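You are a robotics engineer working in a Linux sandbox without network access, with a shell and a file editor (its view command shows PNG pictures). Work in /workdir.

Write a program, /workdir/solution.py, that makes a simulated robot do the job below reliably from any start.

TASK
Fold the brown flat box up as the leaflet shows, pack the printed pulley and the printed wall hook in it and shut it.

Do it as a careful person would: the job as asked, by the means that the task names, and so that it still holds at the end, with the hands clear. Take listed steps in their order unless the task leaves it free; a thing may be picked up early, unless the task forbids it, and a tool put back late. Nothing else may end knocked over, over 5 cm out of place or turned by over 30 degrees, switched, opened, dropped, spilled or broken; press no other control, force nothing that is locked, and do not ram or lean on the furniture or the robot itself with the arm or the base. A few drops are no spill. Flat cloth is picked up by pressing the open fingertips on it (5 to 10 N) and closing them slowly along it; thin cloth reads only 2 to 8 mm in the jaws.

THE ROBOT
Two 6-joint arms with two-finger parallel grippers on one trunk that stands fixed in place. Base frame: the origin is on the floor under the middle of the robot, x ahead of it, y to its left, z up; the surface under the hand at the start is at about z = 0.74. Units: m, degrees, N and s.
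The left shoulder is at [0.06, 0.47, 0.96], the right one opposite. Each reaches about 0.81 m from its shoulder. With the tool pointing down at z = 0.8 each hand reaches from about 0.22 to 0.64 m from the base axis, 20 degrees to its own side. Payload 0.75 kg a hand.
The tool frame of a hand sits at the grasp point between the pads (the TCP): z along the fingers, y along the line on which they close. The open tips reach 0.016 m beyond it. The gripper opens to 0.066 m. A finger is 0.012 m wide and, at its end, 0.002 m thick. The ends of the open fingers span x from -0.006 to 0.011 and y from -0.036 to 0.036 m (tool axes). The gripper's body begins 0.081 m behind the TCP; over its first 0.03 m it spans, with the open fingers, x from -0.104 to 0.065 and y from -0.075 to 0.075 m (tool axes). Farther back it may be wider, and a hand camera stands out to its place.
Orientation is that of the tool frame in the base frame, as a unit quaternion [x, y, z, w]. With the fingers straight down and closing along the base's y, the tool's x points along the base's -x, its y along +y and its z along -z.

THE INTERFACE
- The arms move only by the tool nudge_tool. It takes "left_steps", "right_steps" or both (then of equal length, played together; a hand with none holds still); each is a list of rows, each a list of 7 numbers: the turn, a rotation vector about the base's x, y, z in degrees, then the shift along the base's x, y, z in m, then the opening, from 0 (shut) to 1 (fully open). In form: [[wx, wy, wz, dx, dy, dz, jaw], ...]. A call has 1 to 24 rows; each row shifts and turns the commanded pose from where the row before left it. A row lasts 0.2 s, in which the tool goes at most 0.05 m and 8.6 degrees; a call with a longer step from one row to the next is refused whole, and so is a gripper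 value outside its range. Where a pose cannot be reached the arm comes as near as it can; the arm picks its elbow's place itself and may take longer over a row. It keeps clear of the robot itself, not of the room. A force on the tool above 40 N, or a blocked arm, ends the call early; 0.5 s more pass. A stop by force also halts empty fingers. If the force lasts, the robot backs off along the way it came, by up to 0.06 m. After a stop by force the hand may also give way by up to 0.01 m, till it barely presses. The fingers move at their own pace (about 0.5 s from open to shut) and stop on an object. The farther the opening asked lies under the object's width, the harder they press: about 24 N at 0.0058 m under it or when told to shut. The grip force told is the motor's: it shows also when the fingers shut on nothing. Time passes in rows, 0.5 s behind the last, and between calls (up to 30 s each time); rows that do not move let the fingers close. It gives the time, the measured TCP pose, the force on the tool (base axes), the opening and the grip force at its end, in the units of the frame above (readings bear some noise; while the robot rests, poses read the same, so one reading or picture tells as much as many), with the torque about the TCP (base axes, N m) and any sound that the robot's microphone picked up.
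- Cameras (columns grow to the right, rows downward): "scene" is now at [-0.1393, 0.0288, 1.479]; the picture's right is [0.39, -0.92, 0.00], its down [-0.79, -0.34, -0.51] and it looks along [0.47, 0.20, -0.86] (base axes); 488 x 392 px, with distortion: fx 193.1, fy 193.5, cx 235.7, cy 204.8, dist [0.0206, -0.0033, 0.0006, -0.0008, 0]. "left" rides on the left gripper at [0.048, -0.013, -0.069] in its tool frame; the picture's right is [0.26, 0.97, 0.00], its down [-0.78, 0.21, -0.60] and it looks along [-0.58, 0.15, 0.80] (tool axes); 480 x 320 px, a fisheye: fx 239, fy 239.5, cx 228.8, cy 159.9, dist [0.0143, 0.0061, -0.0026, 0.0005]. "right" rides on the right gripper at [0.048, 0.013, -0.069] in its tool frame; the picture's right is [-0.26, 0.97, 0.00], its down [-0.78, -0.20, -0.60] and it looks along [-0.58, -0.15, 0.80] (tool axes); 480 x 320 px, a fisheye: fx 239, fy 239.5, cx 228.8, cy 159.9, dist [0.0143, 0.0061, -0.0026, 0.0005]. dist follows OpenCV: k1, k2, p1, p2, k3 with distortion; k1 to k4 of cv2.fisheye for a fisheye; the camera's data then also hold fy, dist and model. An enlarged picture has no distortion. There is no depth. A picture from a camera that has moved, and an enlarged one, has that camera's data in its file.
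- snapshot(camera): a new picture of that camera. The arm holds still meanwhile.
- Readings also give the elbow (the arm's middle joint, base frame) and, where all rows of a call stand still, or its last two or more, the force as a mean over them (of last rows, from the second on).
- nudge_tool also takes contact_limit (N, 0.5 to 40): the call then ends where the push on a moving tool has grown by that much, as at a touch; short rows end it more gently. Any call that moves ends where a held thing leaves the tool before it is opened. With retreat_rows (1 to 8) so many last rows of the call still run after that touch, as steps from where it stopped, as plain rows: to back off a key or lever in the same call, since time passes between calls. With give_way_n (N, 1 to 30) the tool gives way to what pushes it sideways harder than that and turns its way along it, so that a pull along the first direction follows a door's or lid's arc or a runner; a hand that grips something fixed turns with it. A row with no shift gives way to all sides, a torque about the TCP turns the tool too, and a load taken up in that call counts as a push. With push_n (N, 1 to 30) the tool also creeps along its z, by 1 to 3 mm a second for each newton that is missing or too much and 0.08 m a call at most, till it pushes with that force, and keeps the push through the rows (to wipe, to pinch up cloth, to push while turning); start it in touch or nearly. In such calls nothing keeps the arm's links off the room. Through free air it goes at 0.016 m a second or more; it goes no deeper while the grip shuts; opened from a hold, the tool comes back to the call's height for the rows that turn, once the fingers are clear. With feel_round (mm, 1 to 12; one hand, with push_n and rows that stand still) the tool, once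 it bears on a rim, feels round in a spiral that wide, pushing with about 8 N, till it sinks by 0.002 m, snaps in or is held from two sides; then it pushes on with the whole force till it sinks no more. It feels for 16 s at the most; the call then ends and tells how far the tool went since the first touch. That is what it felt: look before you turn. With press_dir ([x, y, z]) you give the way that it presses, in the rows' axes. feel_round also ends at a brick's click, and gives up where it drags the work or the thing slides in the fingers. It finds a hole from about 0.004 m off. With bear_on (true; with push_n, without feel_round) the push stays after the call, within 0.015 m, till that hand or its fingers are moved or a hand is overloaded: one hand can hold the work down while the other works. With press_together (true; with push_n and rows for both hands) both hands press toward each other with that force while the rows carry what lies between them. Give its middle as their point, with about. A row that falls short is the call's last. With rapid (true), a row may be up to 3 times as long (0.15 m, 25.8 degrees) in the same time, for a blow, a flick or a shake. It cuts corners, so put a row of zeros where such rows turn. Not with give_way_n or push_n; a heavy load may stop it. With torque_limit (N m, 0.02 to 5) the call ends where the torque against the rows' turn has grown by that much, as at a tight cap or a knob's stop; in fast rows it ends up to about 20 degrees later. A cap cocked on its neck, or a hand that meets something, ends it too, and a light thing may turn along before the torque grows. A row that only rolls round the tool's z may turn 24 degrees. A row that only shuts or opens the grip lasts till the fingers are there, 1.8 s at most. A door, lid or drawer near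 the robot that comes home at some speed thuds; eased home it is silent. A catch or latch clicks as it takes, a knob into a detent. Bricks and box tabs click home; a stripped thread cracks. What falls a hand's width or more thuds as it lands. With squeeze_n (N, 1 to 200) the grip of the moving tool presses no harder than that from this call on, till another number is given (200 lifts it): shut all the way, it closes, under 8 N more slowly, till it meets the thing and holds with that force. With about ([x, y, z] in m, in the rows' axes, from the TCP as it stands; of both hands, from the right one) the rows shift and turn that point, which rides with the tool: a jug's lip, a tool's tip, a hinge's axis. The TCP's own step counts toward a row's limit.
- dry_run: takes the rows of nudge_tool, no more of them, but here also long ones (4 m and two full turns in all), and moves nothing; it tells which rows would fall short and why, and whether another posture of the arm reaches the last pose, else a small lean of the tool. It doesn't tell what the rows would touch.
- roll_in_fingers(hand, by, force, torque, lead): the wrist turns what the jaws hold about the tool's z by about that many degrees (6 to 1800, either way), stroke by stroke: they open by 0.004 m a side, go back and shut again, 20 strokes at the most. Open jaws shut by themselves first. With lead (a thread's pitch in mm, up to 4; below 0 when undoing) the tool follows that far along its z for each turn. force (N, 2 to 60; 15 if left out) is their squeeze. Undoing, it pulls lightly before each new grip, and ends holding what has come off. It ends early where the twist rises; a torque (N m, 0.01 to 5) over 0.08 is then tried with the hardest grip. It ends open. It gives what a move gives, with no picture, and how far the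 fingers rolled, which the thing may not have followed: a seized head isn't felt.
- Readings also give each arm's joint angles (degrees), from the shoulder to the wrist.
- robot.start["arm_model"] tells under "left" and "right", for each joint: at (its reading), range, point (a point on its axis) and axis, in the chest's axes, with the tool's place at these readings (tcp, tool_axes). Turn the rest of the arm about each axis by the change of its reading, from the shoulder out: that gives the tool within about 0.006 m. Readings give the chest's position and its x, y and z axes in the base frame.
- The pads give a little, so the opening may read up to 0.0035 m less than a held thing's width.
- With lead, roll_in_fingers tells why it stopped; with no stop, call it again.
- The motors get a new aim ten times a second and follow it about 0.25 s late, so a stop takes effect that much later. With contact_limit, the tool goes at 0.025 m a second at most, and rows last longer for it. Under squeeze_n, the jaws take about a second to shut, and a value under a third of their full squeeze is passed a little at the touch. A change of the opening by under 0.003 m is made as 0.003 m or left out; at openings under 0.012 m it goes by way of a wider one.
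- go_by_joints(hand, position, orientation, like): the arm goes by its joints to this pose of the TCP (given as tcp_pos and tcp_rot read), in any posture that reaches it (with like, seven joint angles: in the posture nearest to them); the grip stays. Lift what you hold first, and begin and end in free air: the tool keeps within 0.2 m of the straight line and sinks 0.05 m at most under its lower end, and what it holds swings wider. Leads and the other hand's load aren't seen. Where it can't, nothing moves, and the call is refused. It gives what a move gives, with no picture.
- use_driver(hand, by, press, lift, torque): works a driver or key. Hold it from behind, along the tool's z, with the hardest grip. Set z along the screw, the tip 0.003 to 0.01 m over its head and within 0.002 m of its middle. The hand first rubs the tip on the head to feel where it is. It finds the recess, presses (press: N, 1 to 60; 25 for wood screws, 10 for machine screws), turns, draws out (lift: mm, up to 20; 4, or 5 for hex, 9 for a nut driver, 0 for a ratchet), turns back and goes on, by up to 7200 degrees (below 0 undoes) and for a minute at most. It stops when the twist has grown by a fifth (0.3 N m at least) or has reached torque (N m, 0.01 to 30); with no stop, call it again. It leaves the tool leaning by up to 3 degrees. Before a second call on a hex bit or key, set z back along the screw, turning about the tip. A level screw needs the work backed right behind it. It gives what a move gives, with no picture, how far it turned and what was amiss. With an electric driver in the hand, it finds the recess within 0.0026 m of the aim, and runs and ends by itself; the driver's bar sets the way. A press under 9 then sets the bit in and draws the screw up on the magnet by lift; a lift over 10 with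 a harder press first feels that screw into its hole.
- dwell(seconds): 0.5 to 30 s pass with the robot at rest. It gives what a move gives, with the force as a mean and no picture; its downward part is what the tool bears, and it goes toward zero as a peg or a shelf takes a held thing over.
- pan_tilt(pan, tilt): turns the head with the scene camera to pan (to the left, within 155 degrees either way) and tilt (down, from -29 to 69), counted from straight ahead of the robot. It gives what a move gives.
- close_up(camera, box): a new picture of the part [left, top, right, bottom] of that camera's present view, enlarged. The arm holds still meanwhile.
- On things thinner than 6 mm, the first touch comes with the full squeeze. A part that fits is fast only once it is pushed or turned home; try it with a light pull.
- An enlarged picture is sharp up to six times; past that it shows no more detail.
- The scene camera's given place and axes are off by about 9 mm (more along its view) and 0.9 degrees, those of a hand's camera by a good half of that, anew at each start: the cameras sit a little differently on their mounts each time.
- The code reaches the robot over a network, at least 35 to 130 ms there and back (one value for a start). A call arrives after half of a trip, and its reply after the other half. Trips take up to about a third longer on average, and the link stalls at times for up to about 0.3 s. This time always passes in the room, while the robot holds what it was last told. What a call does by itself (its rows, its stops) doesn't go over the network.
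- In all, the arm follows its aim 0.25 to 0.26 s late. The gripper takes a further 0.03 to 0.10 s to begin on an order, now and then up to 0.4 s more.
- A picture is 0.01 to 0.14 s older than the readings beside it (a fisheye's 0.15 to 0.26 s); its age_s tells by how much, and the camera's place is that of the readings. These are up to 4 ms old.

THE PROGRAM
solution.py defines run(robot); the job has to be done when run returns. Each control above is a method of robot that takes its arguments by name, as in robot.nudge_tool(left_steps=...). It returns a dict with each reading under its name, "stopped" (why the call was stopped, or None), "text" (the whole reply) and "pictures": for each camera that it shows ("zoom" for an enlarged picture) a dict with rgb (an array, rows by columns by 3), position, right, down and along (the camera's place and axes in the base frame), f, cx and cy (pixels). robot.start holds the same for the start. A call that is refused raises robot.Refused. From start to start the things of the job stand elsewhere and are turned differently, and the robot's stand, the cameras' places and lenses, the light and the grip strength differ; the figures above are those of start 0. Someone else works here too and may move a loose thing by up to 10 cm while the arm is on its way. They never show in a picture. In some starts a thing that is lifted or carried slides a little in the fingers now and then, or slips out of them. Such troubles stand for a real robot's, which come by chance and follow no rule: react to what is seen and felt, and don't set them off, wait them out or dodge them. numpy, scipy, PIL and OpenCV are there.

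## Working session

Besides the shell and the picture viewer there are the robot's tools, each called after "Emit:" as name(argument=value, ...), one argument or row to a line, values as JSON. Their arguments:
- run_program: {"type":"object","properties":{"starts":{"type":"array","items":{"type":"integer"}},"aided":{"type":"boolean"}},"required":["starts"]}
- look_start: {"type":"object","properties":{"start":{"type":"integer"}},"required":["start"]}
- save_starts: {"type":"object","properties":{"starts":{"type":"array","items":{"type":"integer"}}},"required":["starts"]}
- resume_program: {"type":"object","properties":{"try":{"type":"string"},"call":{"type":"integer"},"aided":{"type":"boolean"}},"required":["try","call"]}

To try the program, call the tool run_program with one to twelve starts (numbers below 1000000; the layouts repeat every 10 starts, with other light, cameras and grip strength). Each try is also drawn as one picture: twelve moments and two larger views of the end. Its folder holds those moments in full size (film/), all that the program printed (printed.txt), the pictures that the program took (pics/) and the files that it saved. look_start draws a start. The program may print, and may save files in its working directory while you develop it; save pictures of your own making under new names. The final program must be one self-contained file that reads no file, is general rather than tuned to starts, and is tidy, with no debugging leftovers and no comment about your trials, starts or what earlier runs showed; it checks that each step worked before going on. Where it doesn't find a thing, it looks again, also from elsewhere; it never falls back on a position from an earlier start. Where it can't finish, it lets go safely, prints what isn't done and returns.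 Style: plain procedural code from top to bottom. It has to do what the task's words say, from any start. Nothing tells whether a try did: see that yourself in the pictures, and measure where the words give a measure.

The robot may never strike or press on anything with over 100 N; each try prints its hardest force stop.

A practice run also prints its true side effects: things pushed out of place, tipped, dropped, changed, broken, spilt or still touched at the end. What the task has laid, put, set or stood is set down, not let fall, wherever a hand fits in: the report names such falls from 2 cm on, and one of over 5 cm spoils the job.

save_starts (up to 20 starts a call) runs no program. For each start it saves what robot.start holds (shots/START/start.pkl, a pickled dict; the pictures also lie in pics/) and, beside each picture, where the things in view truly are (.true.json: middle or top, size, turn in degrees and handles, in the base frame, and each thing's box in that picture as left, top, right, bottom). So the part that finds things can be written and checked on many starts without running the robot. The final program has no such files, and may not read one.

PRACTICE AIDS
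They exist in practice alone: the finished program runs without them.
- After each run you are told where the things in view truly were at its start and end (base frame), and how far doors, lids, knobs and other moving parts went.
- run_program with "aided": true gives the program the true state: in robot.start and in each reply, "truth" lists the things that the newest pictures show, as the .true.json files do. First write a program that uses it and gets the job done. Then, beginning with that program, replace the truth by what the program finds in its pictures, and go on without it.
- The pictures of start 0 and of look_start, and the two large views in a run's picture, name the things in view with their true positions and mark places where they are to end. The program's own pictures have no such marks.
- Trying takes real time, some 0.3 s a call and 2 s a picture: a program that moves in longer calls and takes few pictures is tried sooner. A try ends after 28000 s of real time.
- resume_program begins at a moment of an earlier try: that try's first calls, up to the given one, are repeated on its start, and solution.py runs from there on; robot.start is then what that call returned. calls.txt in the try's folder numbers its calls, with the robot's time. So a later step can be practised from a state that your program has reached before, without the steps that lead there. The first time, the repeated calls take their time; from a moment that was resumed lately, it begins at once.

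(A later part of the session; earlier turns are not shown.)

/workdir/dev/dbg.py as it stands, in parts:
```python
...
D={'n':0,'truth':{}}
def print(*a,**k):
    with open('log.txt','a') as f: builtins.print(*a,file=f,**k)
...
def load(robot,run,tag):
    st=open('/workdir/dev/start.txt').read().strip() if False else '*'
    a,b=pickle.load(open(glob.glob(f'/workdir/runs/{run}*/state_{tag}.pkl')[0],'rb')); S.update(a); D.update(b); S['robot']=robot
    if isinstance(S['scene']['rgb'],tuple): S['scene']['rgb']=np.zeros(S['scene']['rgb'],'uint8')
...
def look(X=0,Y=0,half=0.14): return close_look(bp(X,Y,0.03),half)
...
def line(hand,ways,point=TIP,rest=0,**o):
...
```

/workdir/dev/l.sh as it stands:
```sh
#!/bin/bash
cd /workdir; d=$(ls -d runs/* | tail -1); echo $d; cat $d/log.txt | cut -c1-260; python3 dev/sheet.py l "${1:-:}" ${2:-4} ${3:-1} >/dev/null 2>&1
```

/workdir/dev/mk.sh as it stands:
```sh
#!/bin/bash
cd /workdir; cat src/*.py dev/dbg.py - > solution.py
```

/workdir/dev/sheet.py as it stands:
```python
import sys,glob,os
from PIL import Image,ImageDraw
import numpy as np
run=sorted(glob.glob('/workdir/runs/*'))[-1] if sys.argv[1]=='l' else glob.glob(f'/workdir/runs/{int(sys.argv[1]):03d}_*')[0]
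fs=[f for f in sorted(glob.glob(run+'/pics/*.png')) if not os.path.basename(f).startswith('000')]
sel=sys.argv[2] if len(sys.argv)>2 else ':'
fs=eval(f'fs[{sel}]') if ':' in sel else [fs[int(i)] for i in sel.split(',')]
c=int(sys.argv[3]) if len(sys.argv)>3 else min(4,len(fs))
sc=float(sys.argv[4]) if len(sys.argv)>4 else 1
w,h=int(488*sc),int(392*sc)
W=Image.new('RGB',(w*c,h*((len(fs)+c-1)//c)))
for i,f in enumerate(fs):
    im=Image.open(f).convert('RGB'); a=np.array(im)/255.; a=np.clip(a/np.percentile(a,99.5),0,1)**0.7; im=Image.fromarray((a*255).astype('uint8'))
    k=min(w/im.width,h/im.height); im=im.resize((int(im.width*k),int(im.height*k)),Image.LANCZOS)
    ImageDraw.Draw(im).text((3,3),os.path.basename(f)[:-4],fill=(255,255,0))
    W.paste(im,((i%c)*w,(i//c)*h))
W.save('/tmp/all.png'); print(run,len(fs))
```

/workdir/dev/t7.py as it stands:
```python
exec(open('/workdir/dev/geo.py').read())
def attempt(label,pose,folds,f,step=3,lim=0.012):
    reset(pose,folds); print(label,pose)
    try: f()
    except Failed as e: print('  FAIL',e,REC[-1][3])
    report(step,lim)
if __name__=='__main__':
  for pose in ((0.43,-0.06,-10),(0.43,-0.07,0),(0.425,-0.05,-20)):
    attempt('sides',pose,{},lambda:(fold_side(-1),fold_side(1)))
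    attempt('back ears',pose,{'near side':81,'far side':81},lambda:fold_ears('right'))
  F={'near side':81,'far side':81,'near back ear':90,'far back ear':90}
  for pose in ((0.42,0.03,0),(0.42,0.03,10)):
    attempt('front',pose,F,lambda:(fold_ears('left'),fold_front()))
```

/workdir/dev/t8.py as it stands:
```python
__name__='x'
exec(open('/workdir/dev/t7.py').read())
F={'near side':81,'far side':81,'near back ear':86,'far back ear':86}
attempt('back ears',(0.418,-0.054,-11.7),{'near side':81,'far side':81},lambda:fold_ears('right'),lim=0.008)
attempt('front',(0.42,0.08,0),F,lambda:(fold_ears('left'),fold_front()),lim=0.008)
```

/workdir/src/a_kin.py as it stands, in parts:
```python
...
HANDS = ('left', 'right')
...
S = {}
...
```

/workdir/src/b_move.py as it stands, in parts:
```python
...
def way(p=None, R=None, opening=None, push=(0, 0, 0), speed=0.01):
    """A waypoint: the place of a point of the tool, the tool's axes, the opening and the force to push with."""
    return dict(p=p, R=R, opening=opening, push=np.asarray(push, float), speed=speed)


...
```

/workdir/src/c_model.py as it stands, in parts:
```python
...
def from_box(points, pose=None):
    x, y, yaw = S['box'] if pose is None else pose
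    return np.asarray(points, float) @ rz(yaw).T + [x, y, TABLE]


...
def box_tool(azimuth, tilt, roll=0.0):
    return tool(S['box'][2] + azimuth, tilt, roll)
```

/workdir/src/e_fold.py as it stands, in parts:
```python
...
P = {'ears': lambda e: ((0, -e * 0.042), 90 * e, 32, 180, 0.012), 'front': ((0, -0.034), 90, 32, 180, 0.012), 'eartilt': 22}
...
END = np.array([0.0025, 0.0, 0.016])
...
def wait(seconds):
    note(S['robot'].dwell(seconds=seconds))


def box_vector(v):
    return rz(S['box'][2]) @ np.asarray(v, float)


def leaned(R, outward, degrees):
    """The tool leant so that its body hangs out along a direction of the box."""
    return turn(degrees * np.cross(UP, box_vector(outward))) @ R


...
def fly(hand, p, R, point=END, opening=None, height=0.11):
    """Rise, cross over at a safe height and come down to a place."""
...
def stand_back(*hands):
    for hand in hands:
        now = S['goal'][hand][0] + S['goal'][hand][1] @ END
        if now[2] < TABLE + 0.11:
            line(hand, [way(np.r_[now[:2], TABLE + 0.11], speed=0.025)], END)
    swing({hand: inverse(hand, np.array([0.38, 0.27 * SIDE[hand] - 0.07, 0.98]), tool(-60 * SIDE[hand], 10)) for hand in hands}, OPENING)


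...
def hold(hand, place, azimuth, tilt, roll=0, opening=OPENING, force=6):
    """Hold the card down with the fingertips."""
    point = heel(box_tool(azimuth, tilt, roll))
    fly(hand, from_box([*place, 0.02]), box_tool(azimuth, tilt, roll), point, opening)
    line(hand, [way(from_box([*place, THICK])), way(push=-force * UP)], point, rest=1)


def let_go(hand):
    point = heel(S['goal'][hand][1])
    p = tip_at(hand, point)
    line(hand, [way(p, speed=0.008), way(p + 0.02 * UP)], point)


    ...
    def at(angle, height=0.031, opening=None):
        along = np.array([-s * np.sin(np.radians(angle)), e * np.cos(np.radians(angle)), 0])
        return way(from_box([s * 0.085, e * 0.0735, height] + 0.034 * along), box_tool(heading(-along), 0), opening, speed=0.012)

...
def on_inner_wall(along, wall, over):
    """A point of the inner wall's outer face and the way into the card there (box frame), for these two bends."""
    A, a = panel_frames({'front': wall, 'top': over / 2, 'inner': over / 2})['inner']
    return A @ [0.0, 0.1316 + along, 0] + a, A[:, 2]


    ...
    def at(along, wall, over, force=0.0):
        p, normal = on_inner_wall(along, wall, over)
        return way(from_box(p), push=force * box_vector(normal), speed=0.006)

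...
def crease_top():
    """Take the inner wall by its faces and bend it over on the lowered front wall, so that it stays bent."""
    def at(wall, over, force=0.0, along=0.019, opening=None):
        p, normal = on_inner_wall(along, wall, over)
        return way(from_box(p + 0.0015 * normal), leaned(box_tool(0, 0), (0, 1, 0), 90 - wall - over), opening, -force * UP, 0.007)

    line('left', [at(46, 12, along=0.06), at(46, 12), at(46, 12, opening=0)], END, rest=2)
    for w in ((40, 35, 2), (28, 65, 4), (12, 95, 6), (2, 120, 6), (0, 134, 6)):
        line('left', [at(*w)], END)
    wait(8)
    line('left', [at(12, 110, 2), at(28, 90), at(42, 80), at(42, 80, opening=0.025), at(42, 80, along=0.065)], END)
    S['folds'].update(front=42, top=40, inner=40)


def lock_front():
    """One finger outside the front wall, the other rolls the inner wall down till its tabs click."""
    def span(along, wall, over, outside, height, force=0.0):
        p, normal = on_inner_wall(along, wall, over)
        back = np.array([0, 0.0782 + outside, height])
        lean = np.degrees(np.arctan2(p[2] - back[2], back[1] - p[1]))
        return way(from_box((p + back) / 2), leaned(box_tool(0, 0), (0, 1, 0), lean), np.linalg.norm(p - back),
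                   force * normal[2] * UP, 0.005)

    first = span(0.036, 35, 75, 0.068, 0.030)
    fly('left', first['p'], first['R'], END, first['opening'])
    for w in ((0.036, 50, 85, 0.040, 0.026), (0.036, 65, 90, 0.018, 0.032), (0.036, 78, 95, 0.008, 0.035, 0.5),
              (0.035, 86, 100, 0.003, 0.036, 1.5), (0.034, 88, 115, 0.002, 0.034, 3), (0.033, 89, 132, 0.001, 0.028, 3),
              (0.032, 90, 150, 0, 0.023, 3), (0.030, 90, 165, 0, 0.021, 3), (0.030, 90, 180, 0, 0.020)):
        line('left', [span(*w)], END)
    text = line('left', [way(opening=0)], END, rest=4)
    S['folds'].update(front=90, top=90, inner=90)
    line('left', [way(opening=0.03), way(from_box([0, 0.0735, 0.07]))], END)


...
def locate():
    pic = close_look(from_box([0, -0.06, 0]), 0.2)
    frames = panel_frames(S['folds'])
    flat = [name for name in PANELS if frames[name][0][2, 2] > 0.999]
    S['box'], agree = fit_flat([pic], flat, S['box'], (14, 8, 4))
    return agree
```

View /tmp/all.png

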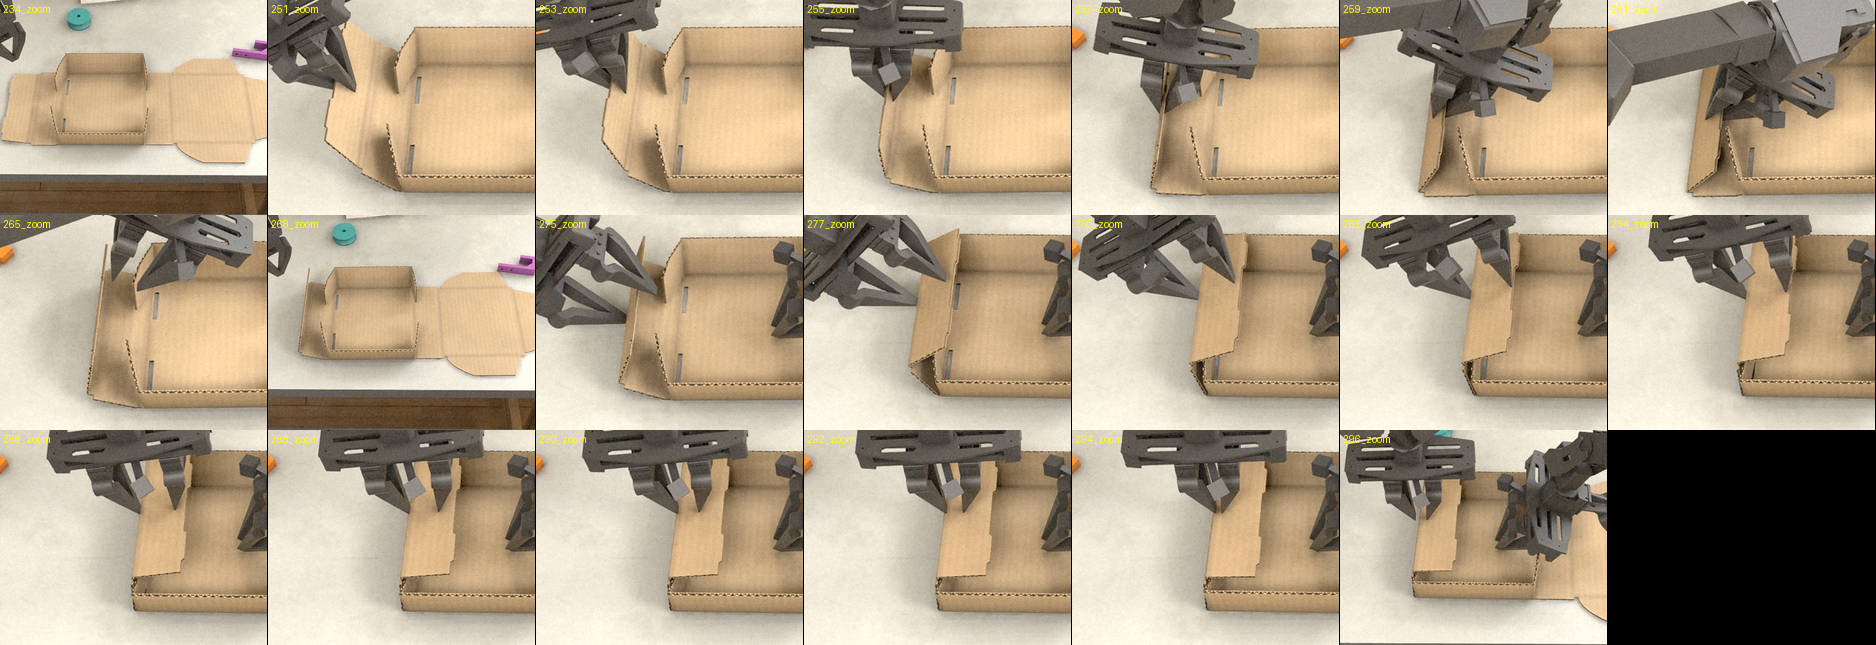

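```bash
cd /workdir; python3 - <<'EOF'
s=open('src/e_fold.py').read()
s=s.replace("{'front': wall, 'top': over / 2, 'inner': over / 2}","{'front': wall, 'top': min(over / 2, 10), 'inner': over - min(over / 2, 10)}")
s=s.replace("""    for w in ((40, 35, 2), (28, 65, 4), (12, 95, 6), (2, 120, 6), (0, 134, 6)):
        line('left', [at(*w)], END)
    wait(8)
    line('left', [at(12, 110, 2), at(28, 90), at(42, 80), at(42, 80, opening=0.025), at(42, 80, along=0.065)], END)
    S['folds'].update(front=42, top=40, inner=40)
""","""    line('left', [at(*w) for w in ((44, 35, 1), (40, 60, 2), (36, 82, 2), (33, 104, 2))], END)
    wait(8)
    line('left', [at(38, 85), at(43, 64), at(43, 64, opening=0.025), at(43, 64, along=0.065)], END)
    S['folds'].update(front=42, top=5, inner=58)
""")
a=s.index("    def span("); b=s.index("    text = line('left', [way(opening=0)]")
s=s[:a]+'''    def span(along, wall, over, outside, height, inward=0.0, down=0.0):
        p, normal = on_inner_wall(along, wall, over)
        back = np.array([0, 0.0767 + outside, height])
        lean = np.degrees(np.arctan2(p[2] - back[2], back[1] - p[1]))
        return way(from_box((p + back) / 2), leaned(box_tool(0, 0), (0, 1, 0), lean), np.linalg.norm(p - back),
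                   box_vector([0, -inward, -down]), 0.005)

    first = span(0.037, 30, 52, 0.088, 0.045)
    fly('left', first['p'], first['R'], END, first['opening'])
    for w in ((0.037, 45, 70, 0.060, 0.046, 0.5), (0.037, 58, 85, 0.036, 0.040, 1, 0.5), (0.037, 70, 92, 0.013, 0.030, 1.5, 1),
              (0.037, 80, 94, 0.007, 0.031, 2.5, 1.5), (0.037, 86, 106, 0.004, 0.031, 3, 2.5), (0.037, 88, 122, 0.003, 0.030, 3, 3),
              (0.036, 89, 140, 0.002, 0.026, 3, 3), (0.035, 90, 156, 0.0015, 0.022, 3, 3)):
        line('left', [span(*w)], END)
    line('left', [way(from_box([0, 0.0735, 0.019]), box_tool(0, 0), 0.008, box_vector([0, -2, -3]))], END, rest=2)
'''+s[b:]
open('src/e_fold.py','w').write(s)
EOF
python3 dev/t8.py | grep -v rfing;  dev/mk.sh <<'EOF'
def run(robot):
    load(robot,'028_start6',202)
    try:
        D['film']=['lock_front']; D['at']=(0,0.07,0.09)
        let_go('right'); stand_back('right')
        crease_top()
        stand_back('left')
        locate()
        hold('right', *P['front'], force=8)
        lock_front()
        let_go('right'); stand_back(*HANDS)
        look()
    except Failed as e: print('FAILED',e); look()
EOF
python3 - <<'EOF'
import pickle
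a,b=pickle.load(open('/workdir/runs/028_start6/state_202.pkl','rb')); print(a['folds'])
EOF
```

```text
back ears (0.418, -0.054, -11.7)
rows 162
front (0.42, 0.08, 0)
rows 516
{'near side': 81.0, 'far side': 81.0, 'near back ear': 85, 'far back ear': 85, 'near front ear': 76.2, 'far front ear': 76.8}
```

Emit:
resume_program(
  try="028_start6",
  call=202,
  aided=true,
)

```text
start 6: the program ran to its end; ended at 475 s after 33 calls; force stops 1, the hardest at 41 N; side effects: print box is still touched; print box front is still touched; print box inner is still touched; picture: runs/029_start6/film.png
truly, at the start (base frame, m): brown flat box middle [0.434, 0.014, 0.741], turned 170.0 degrees; printed pulley middle [0.653, 0.134, 0.749], turned 99.0 degrees; brown flat box inside top [0.434, 0.012, 0.743], turned 170.0 degrees; printed wall hook middle [0.566, -0.216, 0.749], turned -100.0 degrees; brown flat box lid middle [0.4, -0.18, 0.741], turned to 0.0 degrees (shut 90.0, open 0.0); brown flat box lid flap middle [0.384, -0.269, 0.741], turned to 0.0 degrees (shut 90.0, open 0.0); brown flat box right lid wing middle [0.306, -0.166, 0.741], turned to 0.0 degrees (shut 90.0, open 0.0); planet gear middle [0.385, 0.695, 0.752], turned 101.0 degrees; brown flat box left lid wing middle [0.494, -0.199, 0.741], turned to 0.0 degrees (shut 90.0, open 0.0); brown flat box back wall middle [0.417, -0.086, 0.741], turned to -0.0 degrees (shut 90.0, open 0.0); planet gear middle [0.41, 0.772, 0.752], turned 112.0 degrees; brown flat box right back ear middle [0.313, -0.067, 0.741], turned to 0.0 degrees (shut 90.0, open 0.0); brown flat box left back ear middle [0.521, -0.103, 0.741], turned to 0.0 degrees (shut 90.0, open 0.0); sun gear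 middle [0.385, 0.535, 0.769], turned -83.0 degrees; brown flat box right side middle [0.33, 0.032, 0.741], turned to -0.0 degrees (shut 90.0, open 0.0); ring gear middle [0.56, 0.715, 0.748], turned -90.0 degrees
truly, at the end (base frame, m): brown flat box middle [0.429, 0.071, 0.741], turned -180.0 degrees; printed pulley middle [0.653, 0.134, 0.749], turned 99.0 degrees; brown flat box inside top [0.429, 0.07, 0.743], turned -180.0 degrees; printed wall hook middle [0.566, -0.216, 0.749], turned -100.0 degrees; brown flat box inner wall middle [0.428, 0.121, 0.794], turned to 81.9 degrees (shut 90.0, open 0.0); brown flat box wall top middle [0.428, 0.145, 0.793], turned to 12.0 degrees (shut 90.0, open 0.0); brown flat box front wall middle [0.428, 0.147, 0.766], turned to 92.2 degrees (shut 90.0, open 0.0); brown flat box back wall middle [0.429, -0.029, 0.742], turned to 0.1 degrees (shut 90.0, open 0.0); brown flat box left front ear middle [0.487, 0.133, 0.77], turned to 113.9 degrees (shut 90.0, open 0.0); brown flat box right back ear middle [0.37, -0.006, 0.769], turned to 81.7 degrees (shut 90.0, open 0.0); brown flat box left back ear middle [0.488, -0.005, 0.769], turned to 83.2 degrees (shut 90.0, open 0.0); brown flat box right front ear middle [0.37, 0.134, 0.77], turned to 109.6 degrees (shut 90.0, open 0.0); brown flat box right side middle [0.343, 0.071, 0.765], turned to 81.0 degrees (shut 90.0, open 0.0); brown flat box left side middle [0.514, 0.072, 0.765], turned to 80.7 degrees (shut 90.0, open 0.0); brown flat box lid middle [0.429, -0.125, 0.742], turned to -0.2 degrees (shut 90.0, open 0.0); brown flat box right lid wing middle [0.334, -0.128, 0.742], turned to 0.7 degrees (shut 90.0, open 0.0)
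truly, parts that move: brown flat box lid turns from 90 (shut) to 0 (open) degrees: 0 at the start, -0.2 to 0 on the way, -0.2 at the end; brown flat box lid flap turns from 90 (shut) to 0 (open) degrees: 0 at the start, 0 to 0.5 on the way, 0.5 at the end; brown flat box right lid wing turns from 90 (shut) to 0 (open) degrees: 0 at the start, 0 to 0.8 on the way, 0.7 at the end; brown flat box left lid wing turns from 90 (shut) to 0 (open) degrees: 0 at the start, 0 to 0.4 on the way, 0.4 at the end; brown flat box back wall turns from 90 (shut) to 0 (open) degrees: -0 at the start, -0.1 to 0.2 on the way, 0.1 at the end; brown flat box right back ear turns from 90 (shut) to 0 (open) degrees: 0 at the start, 0 to 82.2 on the way, 81.7 at the end; brown flat box left back ear turns from 90 (shut) to 0 (open) degrees: 0 at the start, 0 to 83.4 on the way, 83.2 at the end; brown flat box right side turns from 90 (shut) to 0 (open) degrees: -0 at the start, -0 to 81.4 on the way, 81 at the end
```

```bash
cd /workdir; dev/l.sh 1: 6 0.6
```

```text
runs/029_start6
206 crease_top:6 l [2 123 58] e [2 -1 0] F [-6 4 5] g2/22 box [2 -1 2] 0/0 fN=75 fF=76 F=46 T=4 I=8
207 crease_top:7 l [1 109 42] e [1 1 -3] F [-15 18 7] g2/22 box [1 1 2] 0/0 F=28 T=15 I=93
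209 crease_top:9 l [-0 98 98] e [-0 1 -4] F [1 1 -9] g25/0 box [0 -1 2] 0/0 F=37 T=5 I=56
212 located [0.425 0.070 0.355] 61 box [3 2 2] -0/0 sN=76 sF=75 fN=75 fF=76 bN=82 bF=83 F=37 T=5 I=56 t=450
215 hold:4 r [-1 -33 4] e [-1 1 1] F [-3 -3 19] g12/0 box [3 2 1] -0/0
218 lock_front:14 l [2 118 61] e [2 -0 1] F [-4 3 5] g45/0 box [3 2 1] -0/0 F=51
220 lock_front:14 l [1 94 56] e [1 -1 -0] F [-12 6 6] g48/0 box [3 2 1] -0/0 fN=80 fF=80 F=62 T=7 I=72
222 lock_front:14 l [1 75 48] e [1 -0 -0] F [-7 2 8] g48/0 box [3 2 1] -0/0 fN=84 fF=84 F=73 I=79
224 lock_front:14 l [1 66 47] e [1 -0 1] F [0 4 -6] g46/2 box [3 2 1] -0/0 fN=96 fF=98 F=82
226 lock_front:14 l [2 57 45] e [2 -5 4] F [-10 8 8] g45/6 box [3 2 1] -0/0 sN=78 sF=78 fN=111 fF=113 F=93
228 lock_front:14 l [2 56 48] e [2 -7 13] F [-17 17 20] g41/10 box [3 2 1] -0/0 fN=114 fF=116 T=11
230 lock_front:14 l [3 55 49] e [3 -10 21] F [-21 20 26] g39/18 box [3 1 1] -0/0 sN=80 sF=80 I=81
232 lock_front:14 l [3 55 48] e [3 -14 25] F [-0 -1 36] g39/19 box [3 1 1] -0/0
   ! 234 ['stops so far: 1, the hardest at 41 N', 'stopped in row 3 (left hand): the force on the tool passed its limit at 41 N (the readings are from after the stop); the commanded pose is now the measured one']
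FAILED a move was stopped: stopped in row 3 (left hand): the force on the tool passed its limit at 41 N (the readings are from after the stop); the commanded pose is now the measured one
```

```bash
cd /workdir; ls; wc -l src/*.py dev/*; cat src/a_kin.py src/b_move.py
```

```text
dev
pics
runs
shots
solution.py
src
start0
   95 src/a_kin.py
  135 src/b_move.py
   84 src/c_model.py
  299 src/d_see.py
  260 src/e_fold.py
   71 dev/dbg.py
   90 dev/geo.py
    2 dev/l.sh
  240 dev/lib.py
    2 dev/mk.sh
   13 dev/off.py
   17 dev/sheet.py
   28 dev/t1.py
   27 dev/t2.py
   48 dev/t3.py
   22 dev/t4.py
   22 dev/t5.py
    6 dev/t6.py
   13 dev/t7.py
    5 dev/t8.py
 1479 total
import cv2
import numpy as np
from scipy.optimize import least_squares
from scipy.spatial.transform import Rotation

HANDS = ('left', 'right')
TABLE = 0.74
UP = np.array([0.0, 0.0, 1.0])

# What the program knows at the moment: readings, commands, calibration, the box's pose and folds.
S = {}


class Failed(Exception):
    """A step that could not be done."""


# ---------------------------------------------------------------- geometry and arm kinematics

SHOULDER = {'left': np.array([0.06, 0.47, 0.96]), 'right': np.array([0.06, -0.47, 0.96])}
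TOOL_LENGTH = 0.1997
TOOL_IN_WRIST = np.array([[0.0, 0, 1], [0, 1, 0], [-1, 0, 0]])
JOINT_LOW = np.array([-170, -100, 17, -170, 8, -171])
JOINT_HIGH = np.array([170, 68.5, 170, 170, 122, 171])


def unit(v):
    v = np.asarray(v, float)
    return v / np.linalg.norm(v)


def turn(degrees):
    return Rotation.from_rotvec(np.asarray(degrees, float), degrees=True).as_matrix()


def turn_of(R):
    return Rotation.from_matrix(R).as_rotvec(degrees=True)


def rx(a):
    c, s = np.cos(np.radians(a)), np.sin(np.radians(a))
    return np.array([[1, 0, 0], [0, c, -s], [0, s, c]])


def ry(a):
    c, s = np.cos(np.radians(a)), np.sin(np.radians(a))
    return np.array([[c, 0, s], [0, 1, 0], [-s, 0, c]])


def rz(a):
    c, s = np.cos(np.radians(a)), np.sin(np.radians(a))
    return np.array([[c, -s, 0], [s, c, 0], [0, 0, 1]])


def heading(v):
    return np.degrees(np.arctan2(v[1], v[0]))


def tool(azimuth, tilt, roll=0.0):
    """Tool axes: fingers tilted from straight down toward the azimuth, rolled about themselves."""
    return rz(azimuth) @ ry(-tilt) @ np.diag([-1.0, 1, -1]) @ rz(roll)


def forward(hand, q):
    base = rz(q[0])
    forearm = base @ ry(q[1] + q[2] - 90)
    wrist = SHOULDER[hand] + base @ ry(q[1]) @ [0.06, 0, 0.3] + 0.3 * forearm[:, 0]
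    R = forearm @ rx(q[3]) @ ry(q[4]) @ rx(q[5]) @ TOOL_IN_WRIST
    return wrist + TOOL_LENGTH * R[:, 2], R


def inverse(hand, p, R):
    w = p - TOOL_LENGTH * R[:, 2] - SHOULDER[hand]
    upper, offset = np.hypot(0.3, 0.06), np.degrees(np.arctan2(0.06, 0.3))
    bend = np.arccos(np.clip((w @ w - upper ** 2 - 0.09) / (0.6 * upper), -1, 1))
    lean = np.arctan2(np.hypot(w[0], w[1]), w[2]) - np.arctan2(0.3 * np.sin(bend), upper + 0.3 * np.cos(bend))
    q = [heading(w), np.degrees(lean) - offset, np.degrees(bend) + offset]
    M = (rz(q[0]) @ ry(q[1] + q[2] - 90)).T @ R @ TOOL_IN_WRIST.T
    wrist = [np.arctan2(M[1, 0], -M[2, 0]), np.arccos(np.clip(M[0, 0], -1, 1)), np.arctan2(M[0, 1], M[0, 2])]
    return np.array([*q, *np.degrees(wrist)])


def leverage(hand, q, point=np.zeros(3)):
    """How a point of the tool moves with each joint (m per radian), one row for each joint."""
    def place(q):
        p, R = forward(hand, q)
        return p + R @ point

    return np.array([place(q + step) - place(q) for step in 0.001 * np.eye(6)]) / np.radians(0.001)


def joint_margin(q):
    return min((q - JOINT_LOW).min(), (JOINT_HIGH - q).min())


# ---------------------------------------------------------------- moving the arms

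# Each joint sticks within a band around its command (degrees), sags under the arm's weight and yields to
# a load (degrees per N m). The commands lead by that much.
BAND = np.array([0.13, 1.08, 0.39, 0.14, 0.18, 0.16])
SAG = np.array([0, 2.2, 1.2, 2.0, 0.4, 0])
YIELD = np.array([0.35, 0.41, 0.23, 1.4, 0.6, 1.4])
OPENING = 0.066
TIP = np.array([0.0025, 0.0, 0.015])
TIP_CORNER = np.array([0.0085, 0.033, 0.015])


def note(reply):
    if 'clock' in reply:
        S['reading'] = reply
    return reply


def read_pose(hand):
    r = S['reading']
    return np.array(r[hand + '_tcp_pos']), Rotation.from_quat(r[hand + '_tcp_rot']).as_matrix()


def read_joints(hand):
    return inverse(hand, *read_pose(hand))


def true_pose(hand):
    return forward(hand, read_joints(hand) + S['zero'][hand])


def gap(hand):
    return S['reading'][hand + '_finger_gap']


def command_for(hand, q, way):
    return forward(hand, q + SAG * leverage(hand, q)[:, 2] + [0, -0.24, 0, 0, 0, 0] + BAND * way)


def hold_joints(hand, q):
    """Make these joint angles the place from which the next move is reckoned."""
    S['aim'][hand], S['goal'][hand] = q, (*forward(hand, q + S['zero'][hand]), np.zeros(3))


def learn_command(hand, gain=0.2):
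    """After a move through free air, the readings tell where the command really stands."""
    p, R = S['command'][hand]
    p1, R1 = command_for(hand, read_joints(hand), S['way'][hand])
    S['command'][hand] = (p + gain * (p1 - p), turn(gain * turn_of(R1 @ R.T)) @ R)


def joints_for(hand, p, R, point=np.zeros(3)):
    return inverse(hand, p - R @ point, R) - S['zero'][hand]


def play(tracks, rest=0, **options):
    """Run {hand: [(joints, opening), ...]}; returns the text of the replies. Raises Failed at a force stop."""
    length = max(len(t) for t in tracks.values()) + rest
    rows = {hand: [] for hand in tracks}
    for i in range(length):
        steps = {}
        for hand, track in tracks.items():
            q, opening = track[min(i, len(track) - 1)]
            S['way'][hand] = np.clip(S['way'][hand] + (q - S['aim'][hand]) / 0.1, -1, 1)
            p, R = command_for(hand, q, S['way'][hand])
            p0, R0 = S['command'][hand]
            steps[hand] = np.r_[turn_of(R @ R0.T), p - p0]
            S['aim'][hand], S['command'][hand], S['opening'][hand] = q, (p, R), opening
        n = 1 + int(max(max(np.linalg.norm(s[:3]) / 8.55, np.linalg.norm(s[3:]) / 0.0499) for s in steps.values()))
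        for hand, step in steps.items():
            rows[hand] += [[float(v) for v in (*(step / n), np.clip(S['opening'][hand] / OPENING, 0, 1))]] * n
    text = ''
    for i in range(0, len(next(iter(rows.values()))), 24):
        reply = note(S['robot'].nudge_tool(**{hand + '_steps': r[i:i + 24] for hand, r in rows.items()}, **options))
        text += reply['text']
        if reply['stopped']:
            for hand in tracks:
                S['command'][hand], S['way'][hand] = read_pose(hand), np.zeros(6)
                hold_joints(hand, read_joints(hand))
            raise Failed('a move was stopped: ' + str(reply['stopped']))
    return text


def swing(targets, opening=None, rest=2):
    """Move through free air by the joints: {hand: joints}."""
    tracks = {}
    for hand, q in targets.items():
        q0 = S['aim'][hand]
        (p0, R0), (p1, R1) = forward(hand, q0), forward(hand, q)
        n = 1 + int(max(np.linalg.norm(p1 - p0) / 0.035, np.linalg.norm(turn_of(R1 @ R0.T)) / 7.5, np.abs(q - q0).max() / 9))
        tracks[hand] = [(q0 + (q - q0) * (i + 1) / n, S['opening'][hand] if opening is None else opening) for i in range(n)]
    play(tracks, rest=rest)
    for hand, q in targets.items():
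        learn_command(hand)
        hold_joints(hand, q)


def way(p=None, R=None, opening=None, push=(0, 0, 0), speed=0.01):
    """A waypoint: the place of a point of the tool, the tool's axes, the opening and the force to push with."""
    return dict(p=p, R=R, opening=opening, push=np.asarray(push, float), speed=speed)


def line_track(hand, ways, point=TIP):
    """Straight lines of a point of the tool through the waypoints; what they leave out stays as it was."""
    p0, R0, push0 = S['goal'][hand]
    p0, opening0, track = p0 + R0 @ point, S['opening'][hand], []
    for w in ways:
        p, R, opening = (old if w[key] is None else w[key] for key, old in (('p', p0), ('R', R0), ('opening', opening0)))
        spun = turn_of(R @ R0.T)
        travel = np.linalg.norm(p - p0) + 0.002 * np.linalg.norm(w['push'] - push0)
        n = 1 + int(max(travel, 0.0015 * np.linalg.norm(spun), 0.5 * abs(opening - opening0)) / w['speed'])
        for t in np.arange(1, n + 1) / n:
            q = joints_for(hand, p0 + t * (p - p0), turn(t * spun) @ R0, point)
            if joint_margin(q) < -1.5:
                raise Failed('a place is out of the %s arm\'s reach' % hand)
            track.append((q + YIELD * (leverage(hand, q, point) @ (push0 + t * (w['push'] - push0))), opening0 + t * (opening - opening0)))
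        p0, R0, opening0, push0 = p, R, opening, w['push']
    S['goal'][hand] = (p0 - R0 @ point, R0, push0)
    return track


def line(hand, ways, point=TIP, rest=0, **options):
    return play({hand: line_track(hand, ways, point)}, rest=rest, **options)


def tip_at(hand, point=TIP):
    p, R = true_pose(hand)
    return p + R @ point


def park_joints(hand):
    side = 1 if hand == 'left' else -1
    return inverse(hand, np.array([0.40, 0.40 * side, 1.02]), tool(0, 10))
```

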